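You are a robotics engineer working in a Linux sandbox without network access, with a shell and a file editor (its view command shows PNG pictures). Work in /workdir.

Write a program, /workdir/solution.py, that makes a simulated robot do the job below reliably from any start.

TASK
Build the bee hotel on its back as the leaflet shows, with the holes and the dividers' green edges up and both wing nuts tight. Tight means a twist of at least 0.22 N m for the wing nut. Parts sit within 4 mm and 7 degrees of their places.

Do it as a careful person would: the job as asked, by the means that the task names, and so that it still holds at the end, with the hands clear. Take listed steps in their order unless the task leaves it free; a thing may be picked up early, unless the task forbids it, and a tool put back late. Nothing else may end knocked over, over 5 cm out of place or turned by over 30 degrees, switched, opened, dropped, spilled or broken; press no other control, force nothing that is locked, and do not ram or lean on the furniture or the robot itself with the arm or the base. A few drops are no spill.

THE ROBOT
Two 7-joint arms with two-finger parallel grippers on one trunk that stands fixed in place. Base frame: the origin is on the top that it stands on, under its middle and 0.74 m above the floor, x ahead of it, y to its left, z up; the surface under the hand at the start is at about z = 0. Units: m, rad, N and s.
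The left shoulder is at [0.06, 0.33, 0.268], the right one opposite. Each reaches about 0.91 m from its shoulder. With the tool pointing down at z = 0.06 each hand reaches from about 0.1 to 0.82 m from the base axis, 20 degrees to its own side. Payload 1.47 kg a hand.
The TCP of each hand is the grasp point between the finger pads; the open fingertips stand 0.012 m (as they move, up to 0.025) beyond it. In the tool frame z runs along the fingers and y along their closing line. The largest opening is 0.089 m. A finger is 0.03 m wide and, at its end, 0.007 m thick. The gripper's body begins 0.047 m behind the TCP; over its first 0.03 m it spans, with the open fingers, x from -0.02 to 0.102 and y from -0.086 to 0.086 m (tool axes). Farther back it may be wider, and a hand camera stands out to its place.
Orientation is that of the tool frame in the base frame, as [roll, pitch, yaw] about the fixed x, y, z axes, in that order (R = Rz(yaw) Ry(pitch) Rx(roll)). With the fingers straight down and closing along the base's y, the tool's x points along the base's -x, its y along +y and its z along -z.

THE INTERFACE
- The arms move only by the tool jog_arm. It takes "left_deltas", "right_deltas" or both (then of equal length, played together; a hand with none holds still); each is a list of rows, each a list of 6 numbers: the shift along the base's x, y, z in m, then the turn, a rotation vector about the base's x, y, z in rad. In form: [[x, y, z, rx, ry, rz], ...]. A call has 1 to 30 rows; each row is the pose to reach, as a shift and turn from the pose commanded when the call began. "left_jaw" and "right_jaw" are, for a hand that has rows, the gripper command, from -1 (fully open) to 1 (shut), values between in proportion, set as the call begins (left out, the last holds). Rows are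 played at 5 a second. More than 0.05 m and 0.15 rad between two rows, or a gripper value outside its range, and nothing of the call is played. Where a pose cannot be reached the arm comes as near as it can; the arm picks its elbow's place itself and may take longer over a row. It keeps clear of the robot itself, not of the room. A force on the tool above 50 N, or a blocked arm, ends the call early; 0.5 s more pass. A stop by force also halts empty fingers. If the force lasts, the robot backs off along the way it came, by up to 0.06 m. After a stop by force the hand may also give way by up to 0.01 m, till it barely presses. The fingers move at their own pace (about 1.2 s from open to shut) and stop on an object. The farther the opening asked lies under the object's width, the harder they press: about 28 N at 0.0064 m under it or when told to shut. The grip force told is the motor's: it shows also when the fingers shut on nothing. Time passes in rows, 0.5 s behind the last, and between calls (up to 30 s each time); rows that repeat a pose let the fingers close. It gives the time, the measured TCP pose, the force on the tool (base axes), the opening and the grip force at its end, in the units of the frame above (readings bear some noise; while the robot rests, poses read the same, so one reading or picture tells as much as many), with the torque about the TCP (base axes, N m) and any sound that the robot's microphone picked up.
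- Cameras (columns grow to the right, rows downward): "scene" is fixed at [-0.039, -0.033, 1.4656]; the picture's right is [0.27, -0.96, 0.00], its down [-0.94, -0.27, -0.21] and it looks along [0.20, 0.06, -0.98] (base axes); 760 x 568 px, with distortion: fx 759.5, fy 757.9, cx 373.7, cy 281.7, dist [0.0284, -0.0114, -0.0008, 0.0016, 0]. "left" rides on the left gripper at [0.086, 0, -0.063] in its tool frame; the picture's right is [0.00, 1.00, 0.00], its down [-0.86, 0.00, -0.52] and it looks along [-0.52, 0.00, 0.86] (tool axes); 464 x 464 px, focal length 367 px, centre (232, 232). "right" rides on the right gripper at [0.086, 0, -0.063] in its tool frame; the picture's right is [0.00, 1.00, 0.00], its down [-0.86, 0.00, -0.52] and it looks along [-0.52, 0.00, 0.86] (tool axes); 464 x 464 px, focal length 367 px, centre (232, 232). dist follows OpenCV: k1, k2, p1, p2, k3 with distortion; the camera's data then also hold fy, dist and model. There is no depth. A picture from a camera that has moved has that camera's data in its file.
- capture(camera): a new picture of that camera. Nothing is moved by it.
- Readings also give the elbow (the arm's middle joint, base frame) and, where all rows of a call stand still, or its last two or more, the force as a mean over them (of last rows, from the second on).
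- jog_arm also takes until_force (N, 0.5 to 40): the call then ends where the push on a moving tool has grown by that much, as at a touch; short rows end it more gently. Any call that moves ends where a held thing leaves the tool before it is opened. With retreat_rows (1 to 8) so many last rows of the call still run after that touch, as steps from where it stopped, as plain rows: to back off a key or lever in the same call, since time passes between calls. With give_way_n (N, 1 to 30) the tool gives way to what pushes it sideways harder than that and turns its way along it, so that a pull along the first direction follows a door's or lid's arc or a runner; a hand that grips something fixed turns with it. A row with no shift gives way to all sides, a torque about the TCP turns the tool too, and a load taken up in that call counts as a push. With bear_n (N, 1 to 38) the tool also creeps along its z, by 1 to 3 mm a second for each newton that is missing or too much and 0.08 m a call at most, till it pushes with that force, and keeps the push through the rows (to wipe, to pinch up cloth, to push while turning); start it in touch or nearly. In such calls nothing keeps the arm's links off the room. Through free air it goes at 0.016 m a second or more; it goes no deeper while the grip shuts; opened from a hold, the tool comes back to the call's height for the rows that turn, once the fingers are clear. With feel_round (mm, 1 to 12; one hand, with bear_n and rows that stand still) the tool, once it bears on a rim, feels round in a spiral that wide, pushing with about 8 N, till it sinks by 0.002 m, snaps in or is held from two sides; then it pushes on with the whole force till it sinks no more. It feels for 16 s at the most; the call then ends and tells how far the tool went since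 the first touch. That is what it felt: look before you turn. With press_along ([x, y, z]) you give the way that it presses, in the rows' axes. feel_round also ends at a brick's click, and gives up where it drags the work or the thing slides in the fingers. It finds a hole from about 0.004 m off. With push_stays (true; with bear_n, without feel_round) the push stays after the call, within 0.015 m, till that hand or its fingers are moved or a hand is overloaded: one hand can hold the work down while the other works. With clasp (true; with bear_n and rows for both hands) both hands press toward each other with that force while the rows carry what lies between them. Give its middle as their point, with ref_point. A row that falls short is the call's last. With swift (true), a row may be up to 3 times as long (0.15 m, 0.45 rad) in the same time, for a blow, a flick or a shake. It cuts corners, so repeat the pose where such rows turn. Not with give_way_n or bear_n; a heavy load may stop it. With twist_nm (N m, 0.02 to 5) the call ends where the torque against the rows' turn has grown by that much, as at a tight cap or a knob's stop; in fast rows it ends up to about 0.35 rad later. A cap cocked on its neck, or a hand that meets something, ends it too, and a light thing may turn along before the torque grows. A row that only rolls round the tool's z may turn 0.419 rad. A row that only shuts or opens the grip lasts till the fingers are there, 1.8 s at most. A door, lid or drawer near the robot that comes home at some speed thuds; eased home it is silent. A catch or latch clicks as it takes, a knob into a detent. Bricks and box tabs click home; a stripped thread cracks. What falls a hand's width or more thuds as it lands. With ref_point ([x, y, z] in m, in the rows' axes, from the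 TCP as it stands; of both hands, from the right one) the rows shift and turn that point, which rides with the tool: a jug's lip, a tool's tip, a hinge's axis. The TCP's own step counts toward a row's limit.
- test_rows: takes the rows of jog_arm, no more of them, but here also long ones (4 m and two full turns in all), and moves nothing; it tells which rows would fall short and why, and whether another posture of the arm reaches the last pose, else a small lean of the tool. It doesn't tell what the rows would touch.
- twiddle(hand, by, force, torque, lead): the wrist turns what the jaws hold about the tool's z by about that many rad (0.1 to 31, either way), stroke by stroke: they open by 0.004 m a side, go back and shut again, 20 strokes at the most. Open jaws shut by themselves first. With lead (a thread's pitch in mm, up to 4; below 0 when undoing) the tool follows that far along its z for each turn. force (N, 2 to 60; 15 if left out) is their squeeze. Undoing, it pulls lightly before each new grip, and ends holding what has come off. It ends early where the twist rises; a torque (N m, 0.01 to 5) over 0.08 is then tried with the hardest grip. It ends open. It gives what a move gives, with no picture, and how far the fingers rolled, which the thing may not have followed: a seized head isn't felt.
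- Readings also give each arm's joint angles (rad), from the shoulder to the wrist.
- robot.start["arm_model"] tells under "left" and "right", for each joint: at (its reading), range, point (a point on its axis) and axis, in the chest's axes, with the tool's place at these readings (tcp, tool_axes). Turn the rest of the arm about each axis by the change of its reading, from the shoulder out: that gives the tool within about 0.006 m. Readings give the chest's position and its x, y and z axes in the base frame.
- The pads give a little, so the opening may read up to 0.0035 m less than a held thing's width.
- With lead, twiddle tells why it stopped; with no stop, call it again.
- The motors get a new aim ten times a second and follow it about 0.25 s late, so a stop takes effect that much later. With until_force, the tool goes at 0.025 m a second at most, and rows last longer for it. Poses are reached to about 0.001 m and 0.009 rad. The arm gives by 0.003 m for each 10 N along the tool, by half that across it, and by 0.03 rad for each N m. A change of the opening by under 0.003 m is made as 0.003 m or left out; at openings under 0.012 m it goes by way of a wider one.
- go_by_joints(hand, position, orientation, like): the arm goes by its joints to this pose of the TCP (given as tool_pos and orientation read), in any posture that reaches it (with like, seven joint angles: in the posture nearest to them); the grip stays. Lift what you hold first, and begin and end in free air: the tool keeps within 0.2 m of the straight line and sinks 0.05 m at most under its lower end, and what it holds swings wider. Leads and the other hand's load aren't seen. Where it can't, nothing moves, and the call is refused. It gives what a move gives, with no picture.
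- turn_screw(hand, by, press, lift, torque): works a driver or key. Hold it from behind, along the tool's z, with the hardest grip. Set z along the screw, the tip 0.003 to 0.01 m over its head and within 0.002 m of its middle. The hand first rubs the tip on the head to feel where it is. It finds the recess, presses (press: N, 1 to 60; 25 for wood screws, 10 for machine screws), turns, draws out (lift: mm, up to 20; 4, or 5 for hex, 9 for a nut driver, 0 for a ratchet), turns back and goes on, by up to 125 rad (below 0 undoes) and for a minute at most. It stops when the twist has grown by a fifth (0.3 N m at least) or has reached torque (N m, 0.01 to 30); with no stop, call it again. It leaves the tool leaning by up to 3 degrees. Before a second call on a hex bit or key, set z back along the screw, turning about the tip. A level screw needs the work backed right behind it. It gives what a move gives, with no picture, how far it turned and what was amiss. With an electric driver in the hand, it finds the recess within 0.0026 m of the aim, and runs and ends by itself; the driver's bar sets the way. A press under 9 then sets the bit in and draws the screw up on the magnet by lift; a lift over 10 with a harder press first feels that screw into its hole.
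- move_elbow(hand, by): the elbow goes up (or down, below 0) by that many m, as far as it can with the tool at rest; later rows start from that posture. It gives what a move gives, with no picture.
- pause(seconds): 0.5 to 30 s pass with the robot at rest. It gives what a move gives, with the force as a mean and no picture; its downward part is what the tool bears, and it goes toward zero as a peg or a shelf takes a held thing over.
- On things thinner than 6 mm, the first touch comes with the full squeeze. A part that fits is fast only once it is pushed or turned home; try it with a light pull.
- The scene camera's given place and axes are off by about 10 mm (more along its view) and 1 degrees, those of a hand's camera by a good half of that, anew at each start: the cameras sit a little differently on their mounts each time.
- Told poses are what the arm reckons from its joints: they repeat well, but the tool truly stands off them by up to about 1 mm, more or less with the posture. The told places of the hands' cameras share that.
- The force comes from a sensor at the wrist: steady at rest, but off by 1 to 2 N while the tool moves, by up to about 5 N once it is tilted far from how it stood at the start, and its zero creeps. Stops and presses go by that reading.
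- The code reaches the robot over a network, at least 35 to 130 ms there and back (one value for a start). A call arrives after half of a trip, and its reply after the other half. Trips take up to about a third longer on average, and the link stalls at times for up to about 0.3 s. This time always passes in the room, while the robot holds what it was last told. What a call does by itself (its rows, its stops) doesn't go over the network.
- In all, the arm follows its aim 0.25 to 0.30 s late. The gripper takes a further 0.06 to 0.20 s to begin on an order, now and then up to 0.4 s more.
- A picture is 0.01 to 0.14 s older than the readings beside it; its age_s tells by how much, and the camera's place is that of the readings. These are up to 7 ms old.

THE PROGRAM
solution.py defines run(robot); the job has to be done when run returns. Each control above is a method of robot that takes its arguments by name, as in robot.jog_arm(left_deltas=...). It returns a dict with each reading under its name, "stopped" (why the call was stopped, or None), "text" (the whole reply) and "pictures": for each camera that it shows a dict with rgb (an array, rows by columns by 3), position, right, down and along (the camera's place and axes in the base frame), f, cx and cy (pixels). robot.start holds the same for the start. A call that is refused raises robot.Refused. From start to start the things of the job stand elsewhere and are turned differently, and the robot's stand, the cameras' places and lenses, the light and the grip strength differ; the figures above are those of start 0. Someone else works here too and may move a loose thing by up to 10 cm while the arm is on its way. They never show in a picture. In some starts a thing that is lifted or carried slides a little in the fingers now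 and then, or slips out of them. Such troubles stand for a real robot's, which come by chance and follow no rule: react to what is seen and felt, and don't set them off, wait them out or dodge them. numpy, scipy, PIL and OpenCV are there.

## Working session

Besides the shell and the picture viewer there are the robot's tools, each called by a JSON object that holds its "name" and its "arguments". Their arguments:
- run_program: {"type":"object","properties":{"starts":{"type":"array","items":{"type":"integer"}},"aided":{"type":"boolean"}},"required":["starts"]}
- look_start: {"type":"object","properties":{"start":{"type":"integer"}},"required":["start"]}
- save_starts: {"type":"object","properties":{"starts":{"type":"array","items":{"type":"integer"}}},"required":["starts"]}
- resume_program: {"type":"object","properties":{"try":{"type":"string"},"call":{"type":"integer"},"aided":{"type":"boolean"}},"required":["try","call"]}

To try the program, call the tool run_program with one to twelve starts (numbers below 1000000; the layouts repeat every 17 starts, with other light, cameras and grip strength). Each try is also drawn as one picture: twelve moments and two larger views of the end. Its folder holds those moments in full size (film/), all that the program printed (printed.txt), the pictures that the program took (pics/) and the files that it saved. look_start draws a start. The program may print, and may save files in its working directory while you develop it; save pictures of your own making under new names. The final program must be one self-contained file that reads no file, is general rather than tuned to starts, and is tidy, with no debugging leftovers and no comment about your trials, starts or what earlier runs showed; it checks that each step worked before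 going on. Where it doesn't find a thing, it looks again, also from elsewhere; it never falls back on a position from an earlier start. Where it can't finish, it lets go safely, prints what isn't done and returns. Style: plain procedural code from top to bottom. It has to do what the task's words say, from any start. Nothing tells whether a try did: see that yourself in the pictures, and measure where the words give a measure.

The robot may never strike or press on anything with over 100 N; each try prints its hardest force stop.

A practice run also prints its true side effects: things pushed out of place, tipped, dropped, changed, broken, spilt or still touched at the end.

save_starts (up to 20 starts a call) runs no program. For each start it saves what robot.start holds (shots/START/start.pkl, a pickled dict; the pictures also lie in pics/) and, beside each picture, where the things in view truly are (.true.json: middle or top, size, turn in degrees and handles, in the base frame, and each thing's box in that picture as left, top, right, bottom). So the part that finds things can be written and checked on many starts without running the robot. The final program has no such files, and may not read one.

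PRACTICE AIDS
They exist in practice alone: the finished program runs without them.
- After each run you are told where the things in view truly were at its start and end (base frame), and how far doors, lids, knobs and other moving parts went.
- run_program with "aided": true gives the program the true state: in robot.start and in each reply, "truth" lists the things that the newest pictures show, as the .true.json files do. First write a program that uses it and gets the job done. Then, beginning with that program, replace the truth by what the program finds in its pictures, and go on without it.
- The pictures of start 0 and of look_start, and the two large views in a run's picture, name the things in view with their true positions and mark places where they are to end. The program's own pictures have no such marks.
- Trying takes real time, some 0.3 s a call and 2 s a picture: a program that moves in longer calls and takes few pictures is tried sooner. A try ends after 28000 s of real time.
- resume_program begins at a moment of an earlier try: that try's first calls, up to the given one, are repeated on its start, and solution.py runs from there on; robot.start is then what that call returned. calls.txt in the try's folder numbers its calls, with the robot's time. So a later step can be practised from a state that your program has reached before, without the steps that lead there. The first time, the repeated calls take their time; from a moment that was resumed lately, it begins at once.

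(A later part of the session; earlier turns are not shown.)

View /workdir/runs/056_start142/film.png

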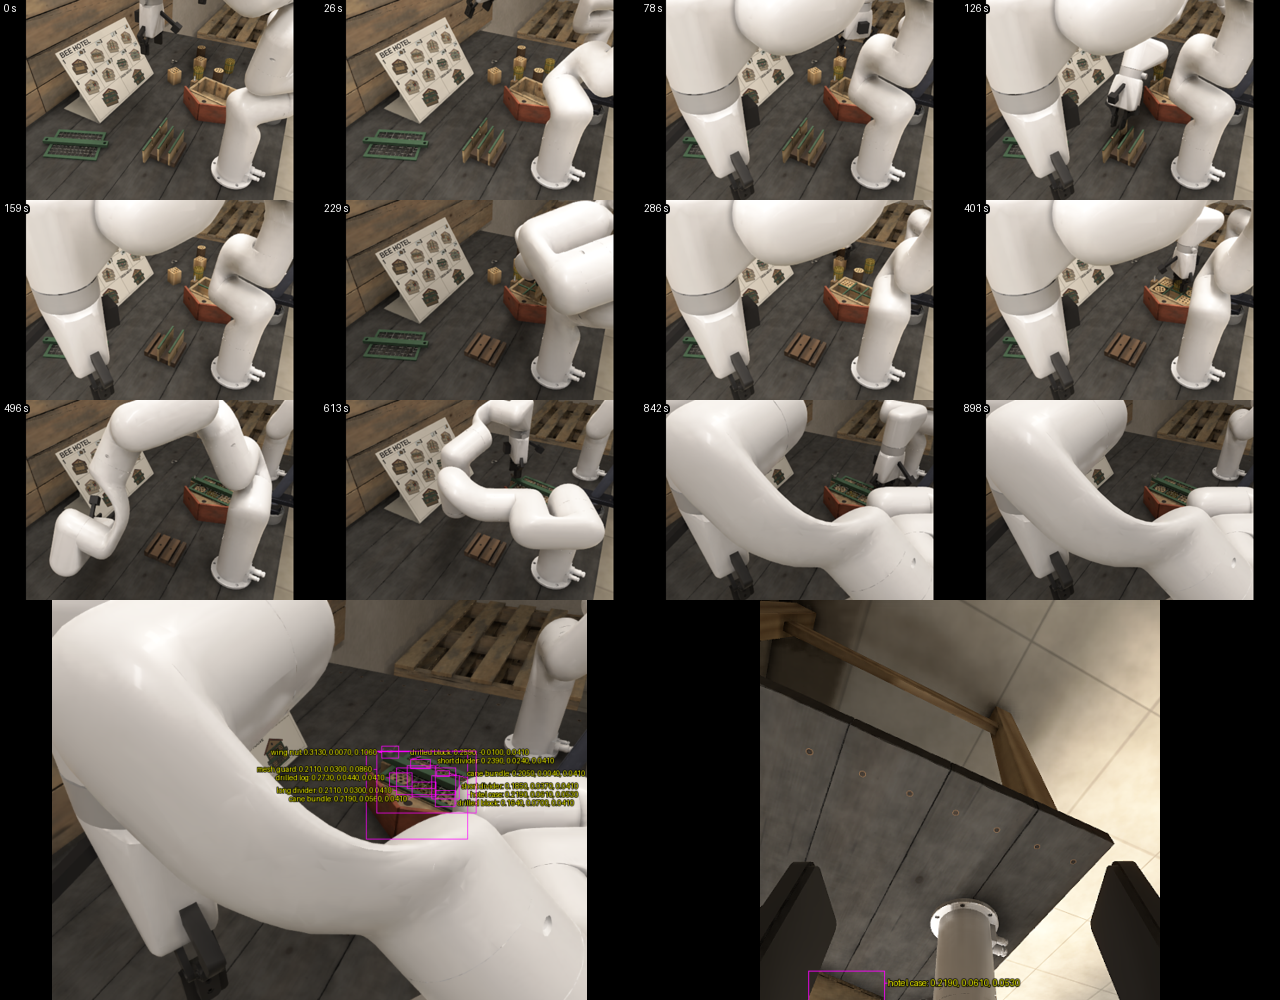

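```bash
cd /workdir && cat src/60_nuts.py src/90_run.py
```

```text
# ---------------------------------------------------------------- the wing nuts

PITCH, NUT_SEAT, TIGHT = 1.25 * MM, 96 * MM, 0.34


def twist(hand, angle, step, **options):
    """Turn clockwise about the fingers' axis, sinking with the thread; a turn back keeps the height."""
    start, count = state['aim'][hand], int(np.ceil(abs(angle) / step))
    turns = np.arange(1, count + 1) * angle / count
    return play(hand, [start @ rigid((0, 0, max(0, turn) * PITCH / (2 * PI)), (0, 0, turn)) for turn in turns], **options)


def torque(hand):
    return state['reading'][hand + '_moment'][2]


def start_nut(hand, stud):
    """Set the held nut on the stud and turn it till the thread has it. Returns the nut's pose."""
    for _ in range(4):
        options = []
        for turn in np.arange(12) * PI / 6:
            place = stud @ flat(0, 0, turn)
            pose = case_pose() @ place @ inverse(state['held']['grip'])
            facing_case = -np.sign(stud[0, 3]) * np.cos(yaw_of(pose) - yaw_of(case_pose()))
            cost = awkwardness(hand, pose) + awkwardness(hand, pose @ flat(0, 0, PI / 2)) - 1.5 * facing_case
            options.append((cost, hand, [shifted(pose, (0, 0, 0.04)), pose, pose @ flat(0, 0, PI / 2)], place))
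        option = go_to_best(options)
        if option is None:
            raise Trouble('the stud cannot be reached')
        log('nut on', stud[0, 3], 'cost', option[0])  #DEV
        if not (aim_at(hand, option[3], 0.02) and aim_at(hand, option[3], 6 * MM)):
            find_case_again(OTHER[hand])
            continue
        above, free = state['aim'][hand], force(hand)
        descend(hand, shifted(above, (0, 0, -10 * MM)), [(0, 0.7 * MM)], 3)
        log('   touch', (measured(hand) - above)[:3, 3] / MM, force(hand) - free)  #DEV
        touch = shifted(above, (0, 0, measured(hand)[2, 3] - above[2, 3]))
        move(hand, shifted(touch, (0, 0, -0.7 * MM)))
        twist(hand, PI / 2, 0.12, twist_nm=0.12)
        log('   first turn', (measured(hand) - above)[:3, 3] / MM, force(hand) - free, torque(hand), opening(hand))  #DEV
        if is_fast(hand, free):
            nut = state['aim'][hand] @ state['held']['grip']
            set_opening(hand, 0.05)
            state['held'] = None
            return flat(*nut[:2, 3], yaw_of(nut), nut[2, 3])
        move(hand, shifted(state['aim'][hand], (0, 0, 0.02)), step=0.01)
        check_hold()
        slid = (touch @ state['held']['grip'])[2, 3] - STUD_TOP
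        state['held']['grip'] = shifted(state['held']['grip'], (0, 0, max(slid, -MM)))
    raise Trouble('the wing nut does not catch the thread')


def over_wings(nut, heading):
    return tool_pose(apply(nut, (0, 0, 13 * MM + fingertip(3 * MM))), heading)


def stroke_start(hand, nut):
    """The wrist's roll from which half a turn is free of the robot and of all else."""
    level, roll = over_wings(nut, yaw_of(state['aim'][hand])), present_roll(hand)
    solids, points = obstacles(things('case')[0]), hand_points(0.05)
    for first in PI / 2 + np.array([0, 0.4, -0.4, 0.8, -0.8, 1.1, -1.1]):
        rolls = np.r_[np.linspace(roll, first + 0.1, 8), np.linspace(first + 0.1, first - PI - 0.1, 14)]
        poses = [level @ flat(0, 0, roll - other) for other in rolls]
        if clearance(poses, points, solids) > 5 * MM and in_reach(hand, poses):
            return first
    raise Trouble('the hand has no room to turn the wing nut')


def wing_grip(hand, nut, first):
    """Turn the open fingers back to both sides of the wings, as near to the given roll as may be, and shut them."""
    heading, most = yaw_of(state['aim'][hand]), first + 0.08 - present_roll(hand)
    back = most - (heading + most - yaw_of(nut)) % PI
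    turns = np.linspace(0, back, int(abs(back) / 0.4) + 2)
    if play(hand, [over_wings(nut, heading + turn) for turn in turns]):
        raise Trouble('the hand cannot turn back over the wing nut')
    if not 1.5 * MM < set_opening(hand, 0) < 7 * MM:
        raise Trouble('the wings of the nut are not between the fingers')


def tighten(hand, slack):
    """Turn on in small steps till three readings in a row show the wanted twist. Returns their mean."""
    readings = []
    while len(readings) < 3 or (np.mean(readings[-3:]) <= TIGHT and len(readings) < 22):
        play(hand, [state['aim'][hand] @ flat(0, 0, 0.025)] * 2)
        readings.append(torque(hand) - slack)
    log('      proof', np.round(readings, 2).tolist())  #DEV
    return np.mean(readings[-3:])


def screw_down(hand, nut):
    """Turn the nut down in half turns till it takes the wanted twist."""
    first = stroke_start(hand, nut['pose'])
    log('   strokes from', first)  #DEV
    for _ in range(22):
        slack = torque(hand)
        wing_grip(hand, nut['pose'], first)
        start, angle = state['aim'][hand], max(0.1, present_roll(hand) - first + PI)
        stopped = twist(hand, angle, 0.27, twist_nm=0.13)
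        log('   stroke', round(angle, 2), 'z', nut['pose'][2, 3] / MM, force(hand), torque(hand) - slack, slack, opening(hand), state['reading'][hand + '_joint angles'][6], true_miss('standing nut', nut['pose']))  #DEV
        reached = tighten(hand, slack) if stopped or torque(hand) - slack > 0.12 else 0
        turn = (yaw_of(start) - yaw_of(measured(hand)) + 1) % (2 * PI) - 1
        nut['pose'] = nut['pose'] @ flat(0, 0, -turn, max(-turn * PITCH / (2 * PI), NUT_SEAT - MM - nut['pose'][2, 3]))
        set_opening(hand, 0.05)
        if reached > TIGHT:
            return
    raise Trouble('the wing nut does not get tight')


def back_to_nut(nut):
    """Look at a nut that was left on its stud and bring the open fingers round it. Returns the hand."""
    options = []
    for hand in HANDS:
        for roll in (0, 1.2, -1.2):
            pose = over_wings(nut['pose'], azimuth(hand, nut['pose'][:3, 3]) + roll)
            failures = sum(hand == other for other in nut['hands'])
            options.append((awkwardness(hand, pose) + failures, hand, [shifted(pose, (0, 0, 0.06)), pose], None))
    option = go_to_best(options)
    if option is None:
        raise Trouble('the wing nut on its stud cannot be reached')
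    hand = option[1]
    nut['hands'].append(hand)
    set_opening(hand, FULL_OPENING)
    view = look(hand)
    measure_case(view, reach=0.015)
    stud = at_height(case_pose() @ nut['stud'], nut['pose'][2, 3])
    found = recognise(view, 'standing nut', stud[:3, 3], 0.01, stud[2, 3])
    if not found:
        state['started'] = None
        raise Trouble('the wing nut is not on its stud')
    log('   back to nut', found[0][0], (found[0][2] - stud)[:3, 3] / MM, true_miss('standing nut', found[0][2]))  #DEV
    nut['pose'] = flat(*stud[:2, 3], yaw_of(found[0][2]), stud[2, 3])
    set_opening(hand, 0.05)
    if descend(hand, over_wings(nut['pose'], yaw_of(state['aim'][hand])), [(0, 0.004)], 5):
        raise Trouble('the fingers met something on their way to the wing nut')
    return hand


def fit_nut(studs):
    """Fetch a wing nut, set it on one of the studs and screw it tight; after a mishap go on with the same nut."""
    if state['started']:
        hand = back_to_nut(state['started'])
    else:
        hand = fetch('standing nut', studs)
        stud = min(studs, key=lambda stud: abs(radius(hand, (case_pose() @ stud)[:3, 3]) - 0.45))
        state['started'] = {'stud': stud, 'pose': start_nut(hand, stud), 'hands': [hand]}
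    nut = state['started']
    screw_down(hand, nut)
    look(hand)  #DEV
    log('tight at', nut['pose'][2, 3] / MM, true_miss('standing nut', nut['pose']))  #DEV
    move(hand, shifted(state['aim'][hand], (0, 0, 0.06)), width=FULL_OPENING)
    if nut['pose'][2, 3] > NUT_SEAT + 4 * MM:
        raise Lost('a wing nut is tight before it has reached the guard')
    measure_case(look(hand), reach=0.015)
    return nut['stud']


# ---------------------------------------------------------------- the job

def cell(x, y, yaw=0.0):
    return flat(x * MM, y * MM, yaw, FLOOR)


STEPS = [('long divider', [cell(0, 0)]),
         ('short divider', [cell(-28, 0, PI / 2), cell(28, 0, PI / 2)]),
         ('block', [cell(-56, 28), cell(56, -28)]),
         ('log', [cell(-56, -28), cell(56, 28)]),
         ('cane bundle', [cell(0, 28), cell(0, -28)]),
         ('guard', [flat(0, 0, 0, 76 * MM)]),
         ('standing nut', [flat(STUD_X, 0, 0, STUD_TOP), flat(-STUD_X, 0, 0, STUD_TOP)])]


def free_places(places):
    return [place for place in places if not any(np.allclose(place, taken) for _, taken in state['done'])]


def begin(robot):
    state.update(robot=robot, reading=robot.start, things=[], doubts=[], rack=[], done=[], held=None, cast={},
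                 mount={hand: CAMERA for hand in HANDS})
    state['aim'] = {hand: measured(hand) for hand in HANDS}


def checkpoint():  #DEV
    pickle.dump({k: v for k, v in state.items() if k not in ('robot', 'reading')}, open('state%03d.pk' % state['calls'], 'wb'))  #DEV
    log('checkpoint', len(state['done']))  #DEV


def fit_next(name, places):
    """Fit one part, starting over after each mishap."""
    state.update({'tried': [], 'doubts': [], 'misses': 0, 'last seen': None, 'started': None, 'mishaps': []})
    if 'RESUME' in globals() and RESUME.get('last seen') is not None: state['last seen'] = RESUME.pop('last seen'); free_hands()  #DEV
    while True:
        try:
            state['done'].append((name, fit_nut(places) if name in NUTS else fit_part(name, places)))
            return
        except Trouble as trouble:
            log('TROUBLE', trouble)  #DEV
            checkpoint()  #DEV
            free_hands()
            state['mishaps'].append(str(trouble))
            if isinstance(trouble, Lost) or state['mishaps'].count(str(trouble)) > 7 or len(state['mishaps']) > 18:
                raise


def run(robot):
    begin(robot)
    try:
        if 'RESUME' in globals(): state.update(RESUME); globals().update(take_stock=lambda: None)  #DEV
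        take_stock()
        checkpoint()  #DEV
        for name, places in STEPS:
            while free_places(places):
                fit_next(name, free_places(places))
                checkpoint()  #DEV
    except Trouble as trouble:
        missing = [name.replace('standing', 'wing') for name, places in STEPS for _ in free_places(places)]
        print('Not finished: %s. Still to be fitted: %s.' % (trouble, ', '.join(missing)))
        return  #DEV
    except Exception:  #DEV
        print(traceback.format_exc())  #DEV
    for hand in HANDS:
        try:
            park(hand)
        except Trouble as trouble:
            print('Not parked: %s.' % trouble)
```

```bash
cd /workdir && tail -30 runs/056_start142/calls.txt | cut -c1-260; ls runs/056_start142/pics | tail -12; cat dev/tools.py
```

```text
523 858.5 s jog_arm
524 860.9 s jog_arm
525 862.6 s jog_arm
526 863.4 s jog_arm
527 866.8 s jog_arm
528 868.2 s jog_arm
529 870.6 s jog_arm
530 871.9 s jog_arm
531 872.7 s jog_arm
532 873.9 s jog_arm
533 874.8 s jog_arm
534 875.8 s jog_arm
535 876.8 s jog_arm
536 877.8 s jog_arm
537 878.8 s jog_arm
538 879.7 s jog_arm
539 880.7 s jog_arm
540 881.7 s jog_arm
541 882.7 s jog_arm
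542 883.7 s jog_arm
543 884.6 s jog_arm
544 885.6 s jog_arm
545 886.6 s jog_arm
546 887.6 s jog_arm
547 889.2 s jog_arm
548 890.4 s jog_arm
549 890.4 s capture
550 891.8 s jog_arm
551 891.9 s test_rows
552 898.3 s jog_arm
493_right.json
493_right.png
499_right.json
499_right.png
501_right.json
501_right.png
503_right.json
503_right.png
505_right.json
505_right.png
598_right.json
598_right.png
# parametrised shapes for fitting the dimensions
from lib import *
import glob,pickle
def loadv(f):
    d=pickle.load(open(f,'rb')); v=make_view(d['P'],d['hand'],d['tool'],d['width']); v['truth']=d.get('truth'); v['file']=f; v['rgb']=d['P']['rgb']; return v
def truth(views,name):
    out=[]
    for v in views:
        for t in v['truth'] or []:
            if t['name']==name and not any(norm(np.subtract(k['centre'],t['centre']))<0.02 for k in out): out.append(t)
    return out
def case_truth(views):
    t=truth(views,'hotel case')[0]
    return flat(*t['centre'][:2],np.radians(t['yaw']))@rigid((0,-0.031,0))
def fixed_shape(fn,d,d0,spacing=3.0):
    solids,lines=fn(d); l0=np.array(fn(d0)[1],float); P=[];T=[]
    for (a,b),(a0,b0) in zip(np.array(lines,float),l0):
        n=max(1,int(norm(b0-a0)/spacing)); P.append(a+np.outer((np.arange(n)+.5)/n,b-a)); T.append(np.tile((b-a)/norm(b-a),(n,1)))
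    return dict(solids=solids,points=np.vstack(P)*MM,tangents=np.vstack(T))
def draw(view,items,sc=2,blockers=()):
    im=cv2.resize(np.ascontiguousarray(view['rgb'][:,:,::-1]),None,fx=sc,fy=sc,interpolation=cv2.INTER_CUBIC)
    for shape,pose in items:
        pts=apply(pose,shape['points']); k=in_sight(view,pts,placed(shape['solids'],pose)+list(blockers))
        for u in project(view,pts[k]): cv2.circle(im,tuple(np.round(((u+.5)*sc-.5)*16).astype(int)),14,(255,0,255),-1,cv2.LINE_AA,4)
    return im

import os
def runviews(r,pat='*'): return [loadv(f) for f in sorted(glob.glob(r+f'/v*_{pat}.pkl'))]
RUNS=sorted(glob.glob('/workdir/runs/00[67]_*'))
def setup(r):
    f=r+'/mount.pk'
    state['mount']={h:CAMERA for h in HANDS}
    if not os.path.exists(f):
        cs={}
        for h in HANDS:
            vs=runviews(r,h+'_calib'); cs[h]=calibrate_camera(vs,case_truth(vs))
        pickle.dump((state['mount'],cs),open(f,'wb'))
    state['mount'],cs=pickle.load(open(f,'rb')); return cs
def ortho(v,pose,ur,vr,s=6,grid=10,gamma=1):
    u=np.arange(ur[0]*s,ur[1]*s)/s; w=np.arange(vr[1]*s,vr[0]*s,-1)/s
    X=np.stack(np.broadcast_arrays(u[None,:],w[:,None],0.),-1)*MM
    uv=project(v,apply(pose,X)).astype(np.float32)
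    im=cv2.remap(np.ascontiguousarray(v['rgb'][:,:,::-1]),uv[...,0],uv[...,1],cv2.INTER_CUBIC)
    ov=im.copy()
    for g in range(int(np.ceil(ur[0]/grid))*grid,ur[1],grid):
        x=int((g-ur[0])*s); cv2.line(ov,(x,0),(x,im.shape[0]),(255,0,255),1)
        for i in (im,ov): cv2.putText(i,str(g),(x+1,12),0,0.4,(0,255,255),1)
    for g in range(int(np.ceil(vr[0]/grid))*grid,vr[1],grid):
        y=int((vr[1]-g)*s); cv2.line(ov,(0,y),(im.shape[1],y),(255,0,255),1)
        for i in (im,ov): cv2.putText(i,str(g),(1,y-1),0,0.4,(0,255,255),1)
    return cv2.addWeighted(im,0.65,ov,0.35,0)
def tile(ims,cols,name='/workdir/tmp/a.png'):
    h=max(i.shape[0] for i in ims);w=max(i.shape[1] for i in ims)
    ims=[cv2.copyMakeBorder(i,0,h-i.shape[0],0,w-i.shape[1],0) for i in ims]
    while len(ims)%cols: ims.append(ims[0]*0)
    cv2.imwrite(name,np.vstack([np.hstack(ims[i:i+cols]) for i in range(0,len(ims),cols)]))
def tpose(t,z=0): return flat(*t['centre'][:2],np.radians(t['yaw']),z)
def central(v,name):
    ts=truth([v],name); return min(ts,key=lambda t:norm(project(v,np.array(t['centre']))-232))
state['mount']={h:CAMERA for h in HANDS}
def loads(run,n):
    f=glob.glob(f'/workdir/runs/{run}*/v{int(n):03d}_*.pkl')[0]; d=pickle.load(open(f,'rb'))
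    state.update(mount=d['mount'],cast=d['cast'],things=d['things'],held=d['held'],offline=True,truth=d.get('truth'),done=d.get('done',[]),rack=[],mishaps=[],doubts=[])
    v=loadv(f); return v
def show(run,ns,cols=3,sc=1.1,name='/workdir/tmp/a.png'):
    ims=[]
    for n in ns:
        v=loads(run,n); items=[(KINDS[t['kind']]['shape'],t['pose']) for t in state['things'] if KINDS[t['kind']]['shape']]
        if state['held']: items.append((KINDS[state['held']['kind']]['shape'],v['tool']@state['held']['grip']))
        im=np.ascontiguousarray(draw(v,items,sc)[::-1,::-1]); cv2.putText(im,str(n),(5,20),0,0.6,(0,255,255),2); ims.append(im)
    tile(ims,cols,name)
if __name__=='__main__':
    import sys
    show(sys.argv[1],sys.argv[4:],int(sys.argv[2]),float(sys.argv[3]))
```

```bash
cd /workdir && python3 - <<'E'
import cv2,glob,numpy as np
ims=[]
for d in sorted(glob.glob('runs/056_start*')):
    fs=sorted(glob.glob(d+'/pics/*.png'))
    im=cv2.imread(fs[-1])[::-1,::-1].copy()
    cv2.putText(im,d[-3:]+' '+fs[-1].split('/')[-1],(5,20),0,0.6,(0,255,255),2); ims.append(cv2.resize(im,(400,400),interpolation=cv2.INTER_AREA))
cv2.imwrite('tmp/a.png',np.vstack([np.hstack(ims[i:i+4]) for i in (0,4,8)]))
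fs=sorted(glob.glob('runs/056_start142/pics/*.png'))
print([f.split('/')[-1][:-4] for f in fs])
E
```

```text
['000_left', '000_right', '000_scene', '006_right', '009_right', '013_right', '016_right', '022_left', '025_left', '029_left', '032_left', '036_left', '040_left', '043_left', '046_left', '050_left', '060_right', '063_right', '067_right', '070_right', '074_right', '078_right', '082_right', '084_right', '091_right', '093_right', '101_right', '109_left', '113_left', '115_left', '123_left', '125_left', '132_left', '137_left', '140_left', '142_left', '150_left', '152_left', '159_left', '167_right', '171_right', '173_right', '179_right', '182_right', '188_right', '191_right', '195_right', '197_right', '203_right', '205_right', '212_right', '215_right', '219_right', '221_right', '227_right', '229_right', '236_right', '239_right', '242_right', '244_right', '251_right', '253_right', '259_right', '263_right', '266_right', '268_right', '274_right', '276_right', '283_right', '286_right', '289_right', '291_right', '298_right', '300_right', '306_right', '313_left', '316_left', '318_left', '324_left', '326_left', '333_left', '336_left', '339_left', '341_left', '355_left', '358_left', '360_left', '367_left', '369_left', '371_left', '373_left', '460_left', '469_right', '472_right', '474_right', '488_right', '491_right', '493_right', '499_right', '501_right', '503_right', '505_right', '598_right']
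```

View /workdir/tmp/a.png

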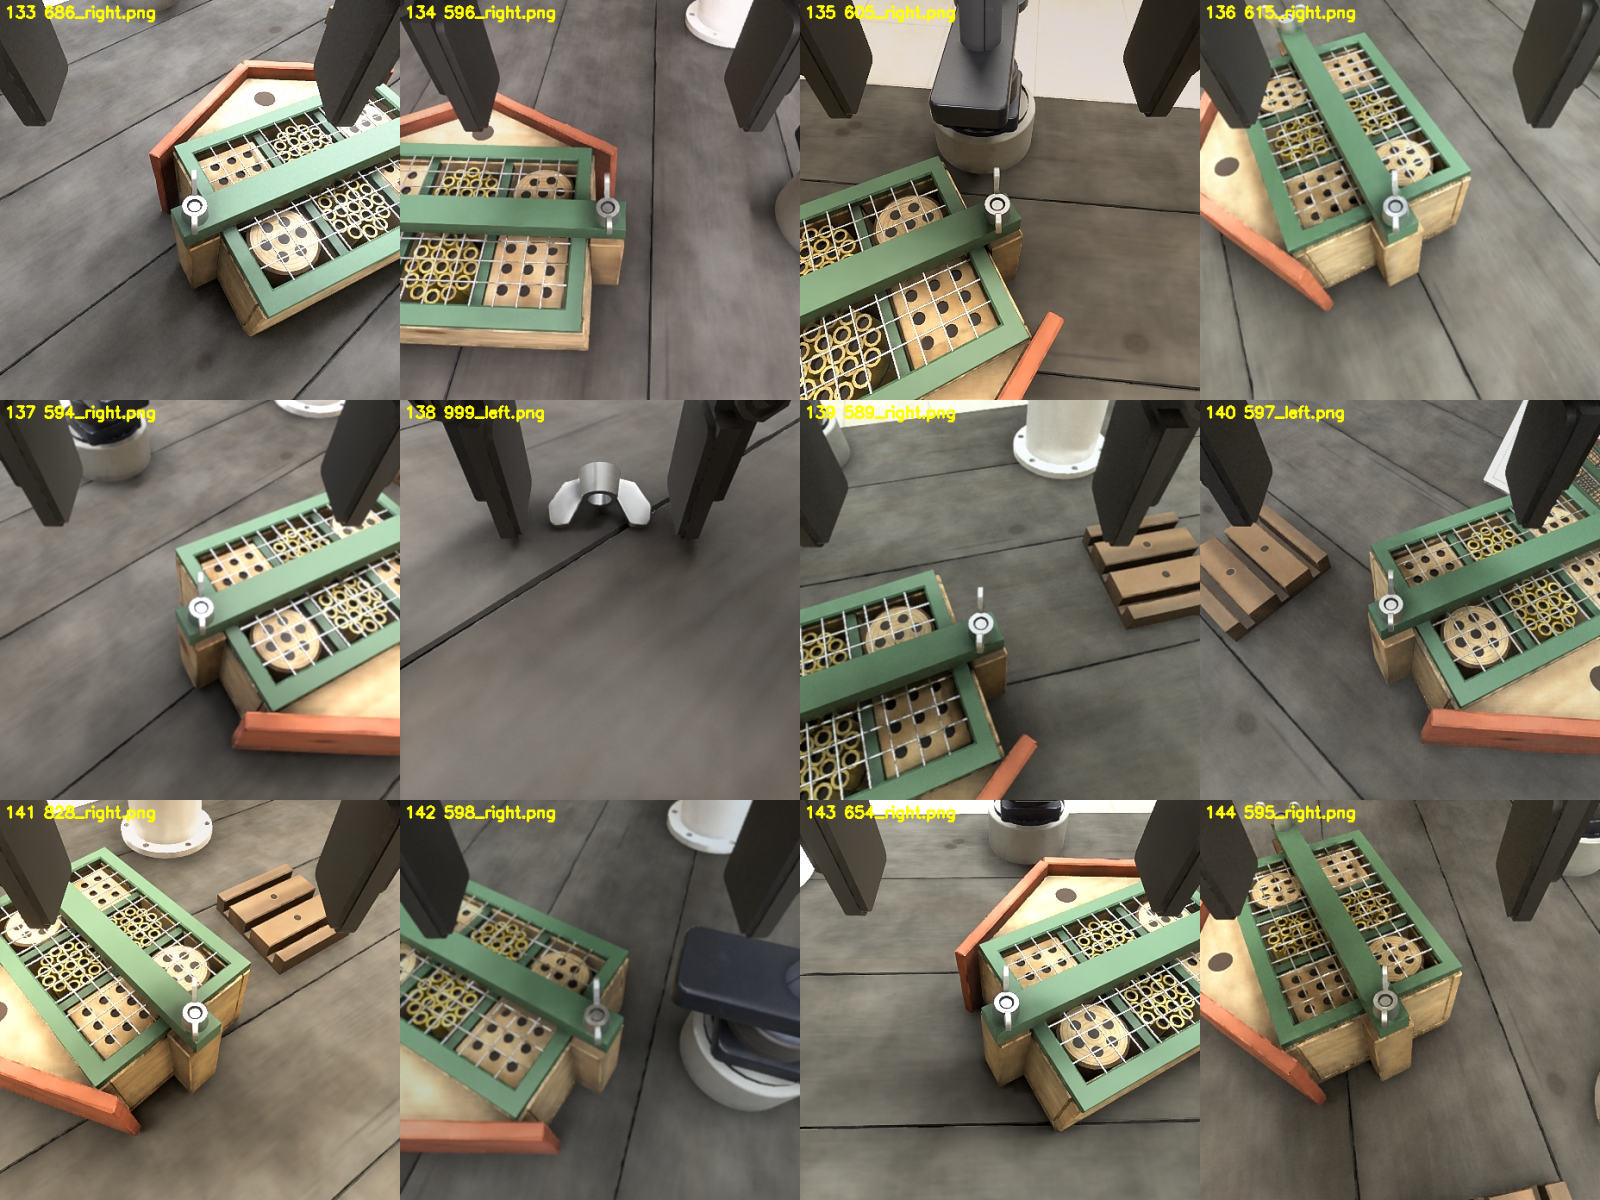

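```bash
cd /workdir && cat > dev/sheet.py <<'E'
import cv2,glob,numpy as np,sys
d=sys.argv[1]; a,b=int(sys.argv[2]),int(sys.argv[3]); size=int(sys.argv[4]); cols=int(sys.argv[5]); out=sys.argv[6]
fs=sorted(glob.glob(d+'/pics/*.png'),key=lambda f:int(f.split('/')[-1].split('_')[0]))
fs=[f for f in fs if a<=int(f.split('/')[-1].split('_')[0])<=b and 'scene' not in f]
ims=[]
for f in fs:
    im=cv2.resize(cv2.imread(f)[::-1,::-1].copy(),(size,size),interpolation=cv2.INTER_AREA)
    cv2.putText(im,f.split('/')[-1][:-4].replace('_left','L').replace('_right','R'),(2,11),0,0.4,(0,255,255),1); ims.append(im)
while len(ims)%cols: ims.append(ims[0]*0)
cv2.imwrite(out,np.vstack([np.hstack(ims[i:i+cols]) for i in range(0,len(ims),cols)])); print(len(fs))
E
python3 dev/sheet.py runs/056_start138 105 2000 104 17 tmp/a.png; python3 dev/sheet.py runs/056_start141 105 2000 120 14 tmp/b.png
```

```text
207
119
```

View /workdir/tmp/a.png

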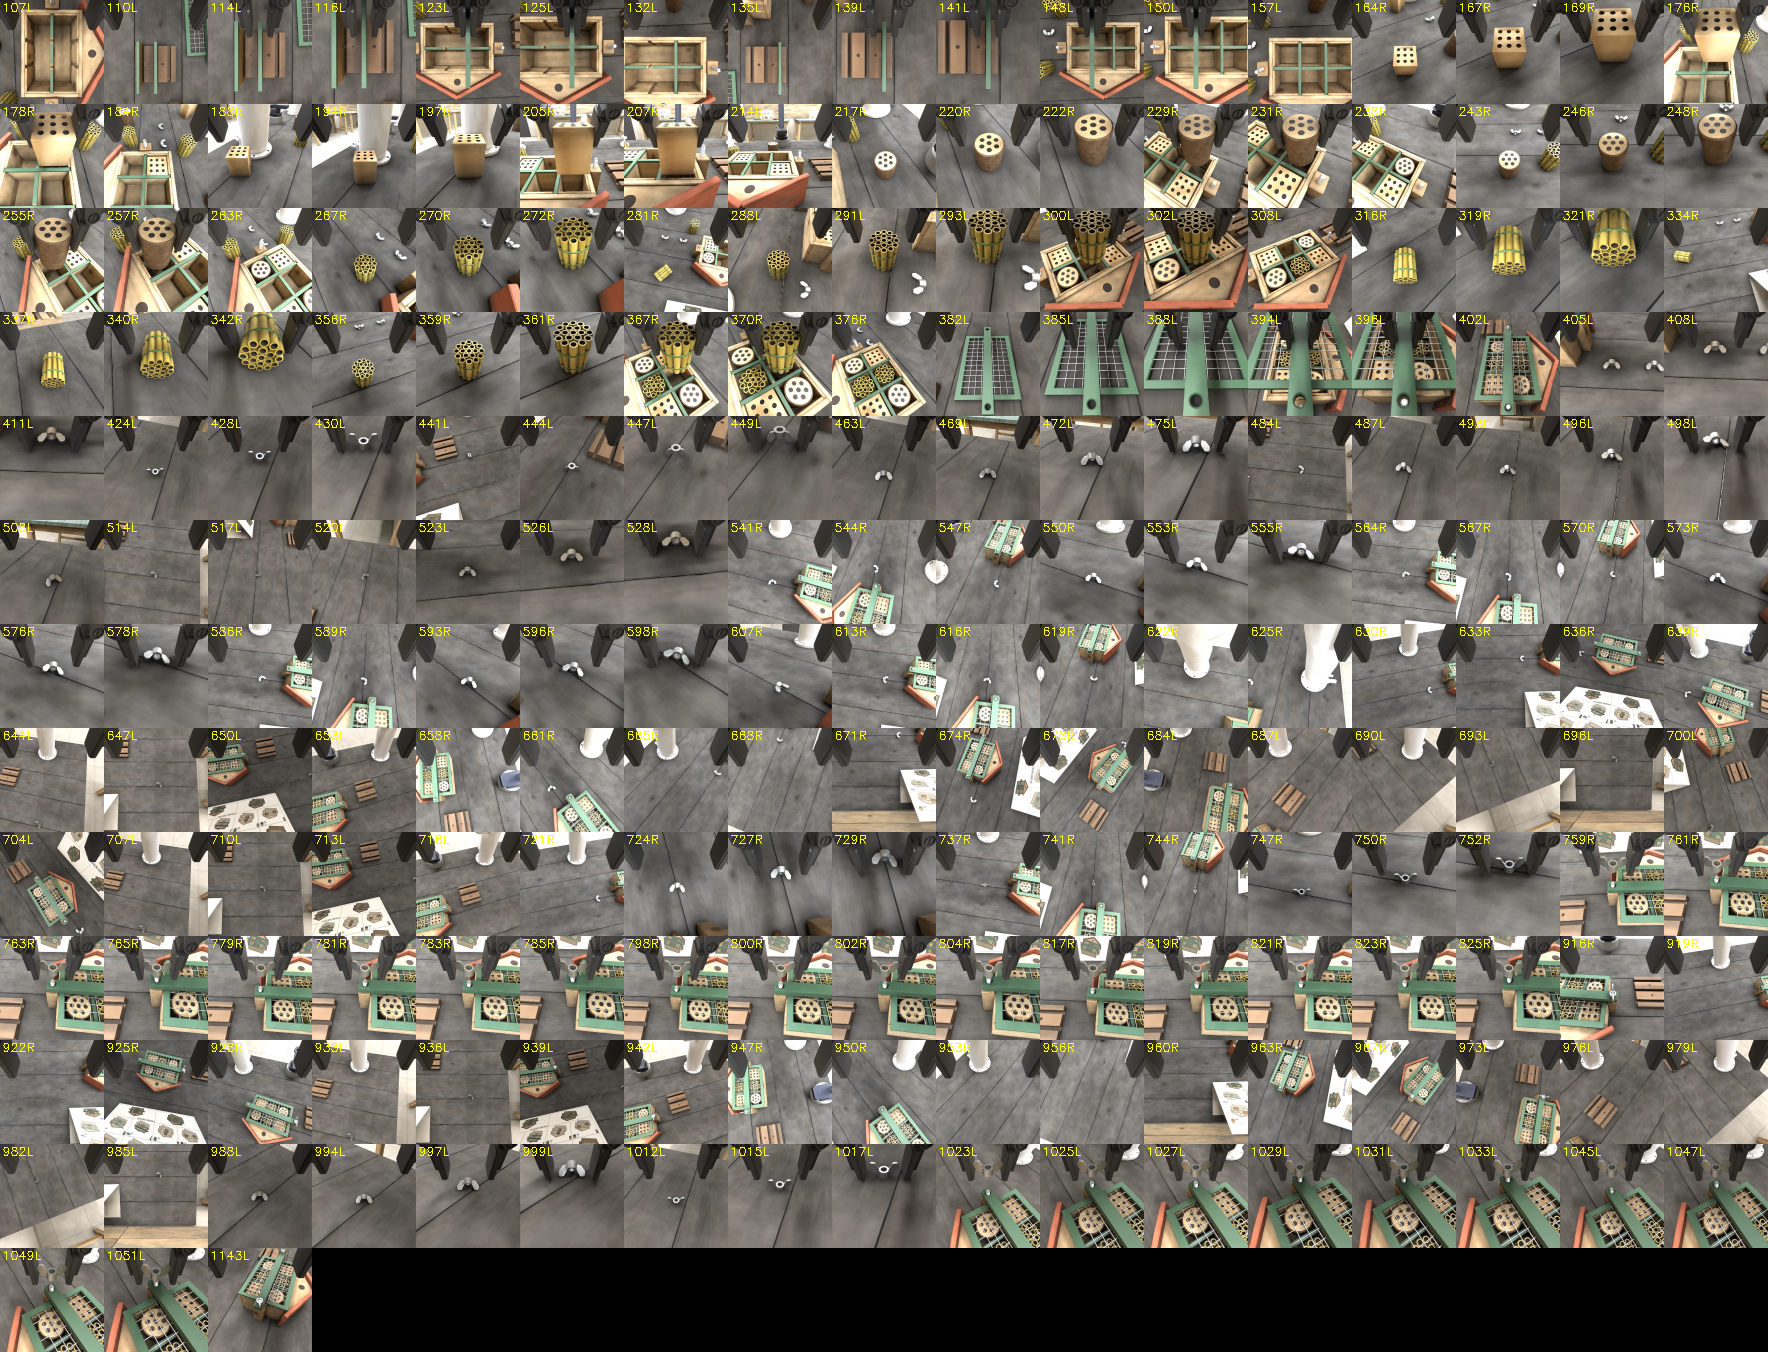

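View /workdir/tmp/b.png

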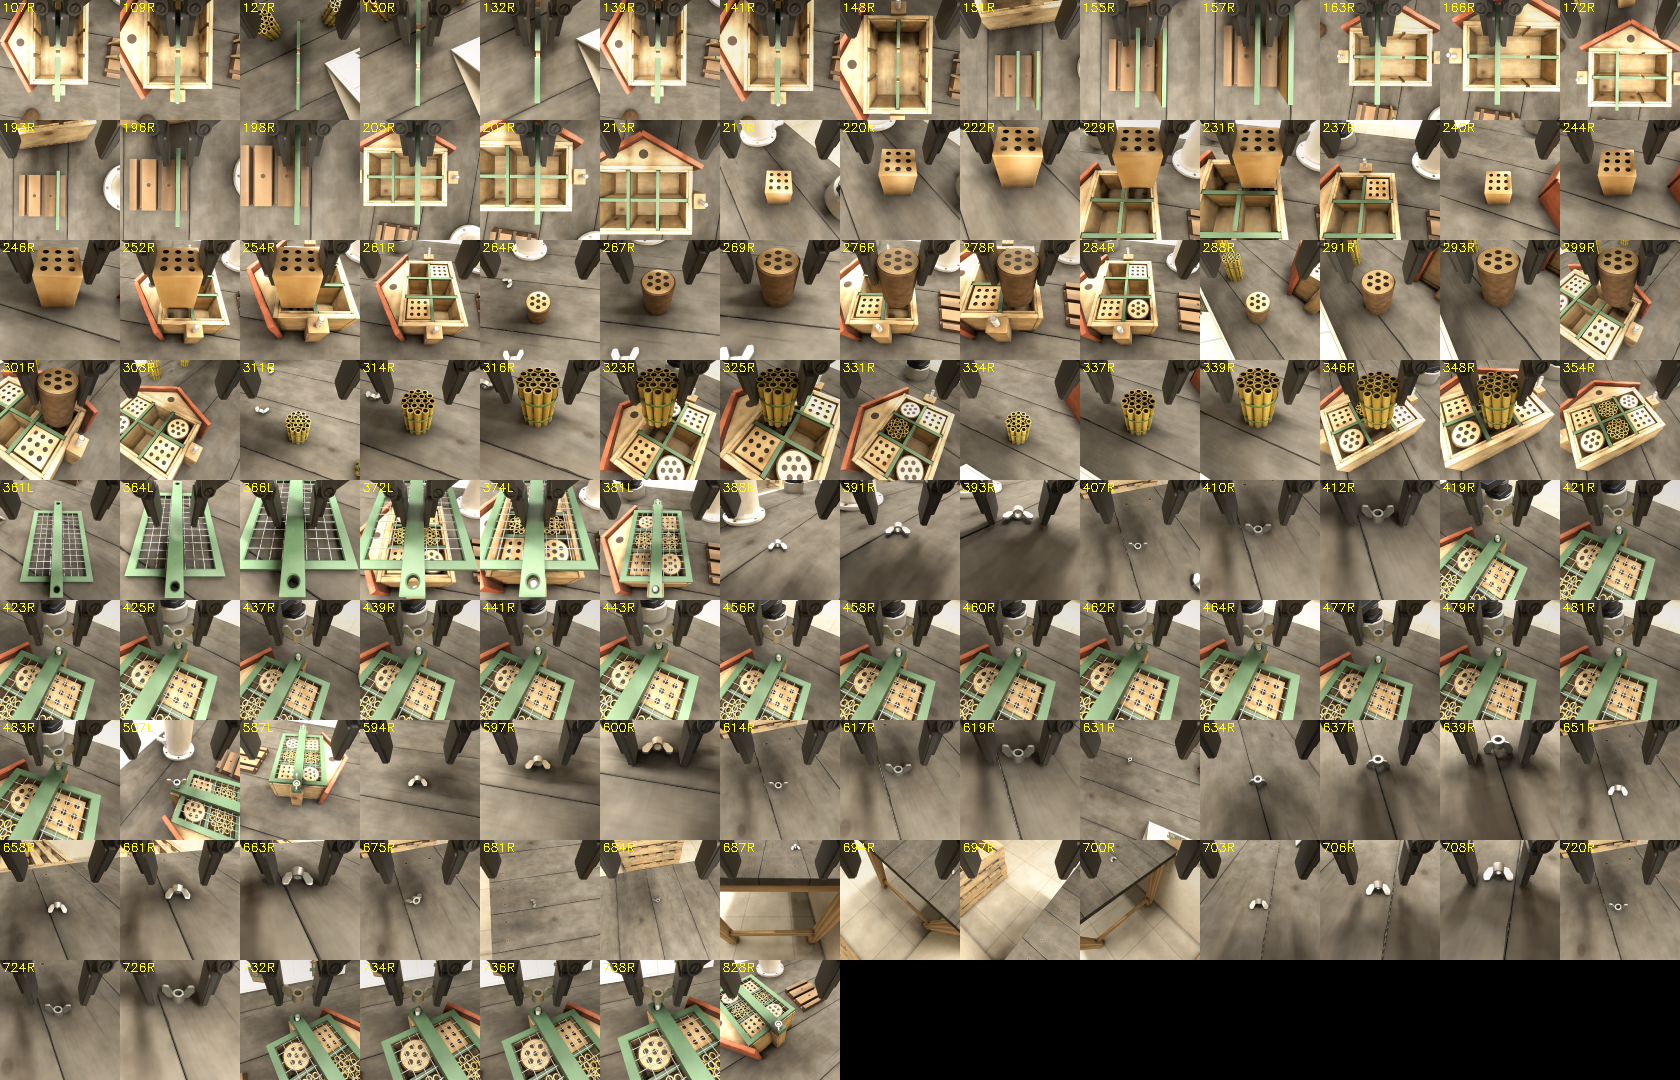

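```bash
cd /workdir && python3 dev/sheet.py runs/056_start133 80 2000 104 17 tmp/a.png; python3 dev/sheet.py runs/056_start143 80 2000 104 17 tmp/b.png; python3 -c "
import cv2,numpy as np
a,b=cv2.imread('tmp/a.png'),cv2.imread('tmp/b.png'); cv2.imwrite('tmp/a.png',np.vstack([a,np.full((10,a.shape[1],3),255,np.uint8),b]))"; for d in runs/056_start*; do echo $d $(ls $d/pics/*.png | wc -l) $(cmp $d/solution.py solution.py && echo same); done
```

```text
101
92
runs/056_start133 122 same
runs/056_start134 103 same
runs/056_start135 103 same
runs/056_start136 106 same
runs/056_start137 103 same
runs/056_start138 233 same
runs/056_start139 103 same
runs/056_start140 103 same
runs/056_start141 146 same
runs/056_start142 103 same
runs/056_start143 114 same
runs/056_start144 103 same
```

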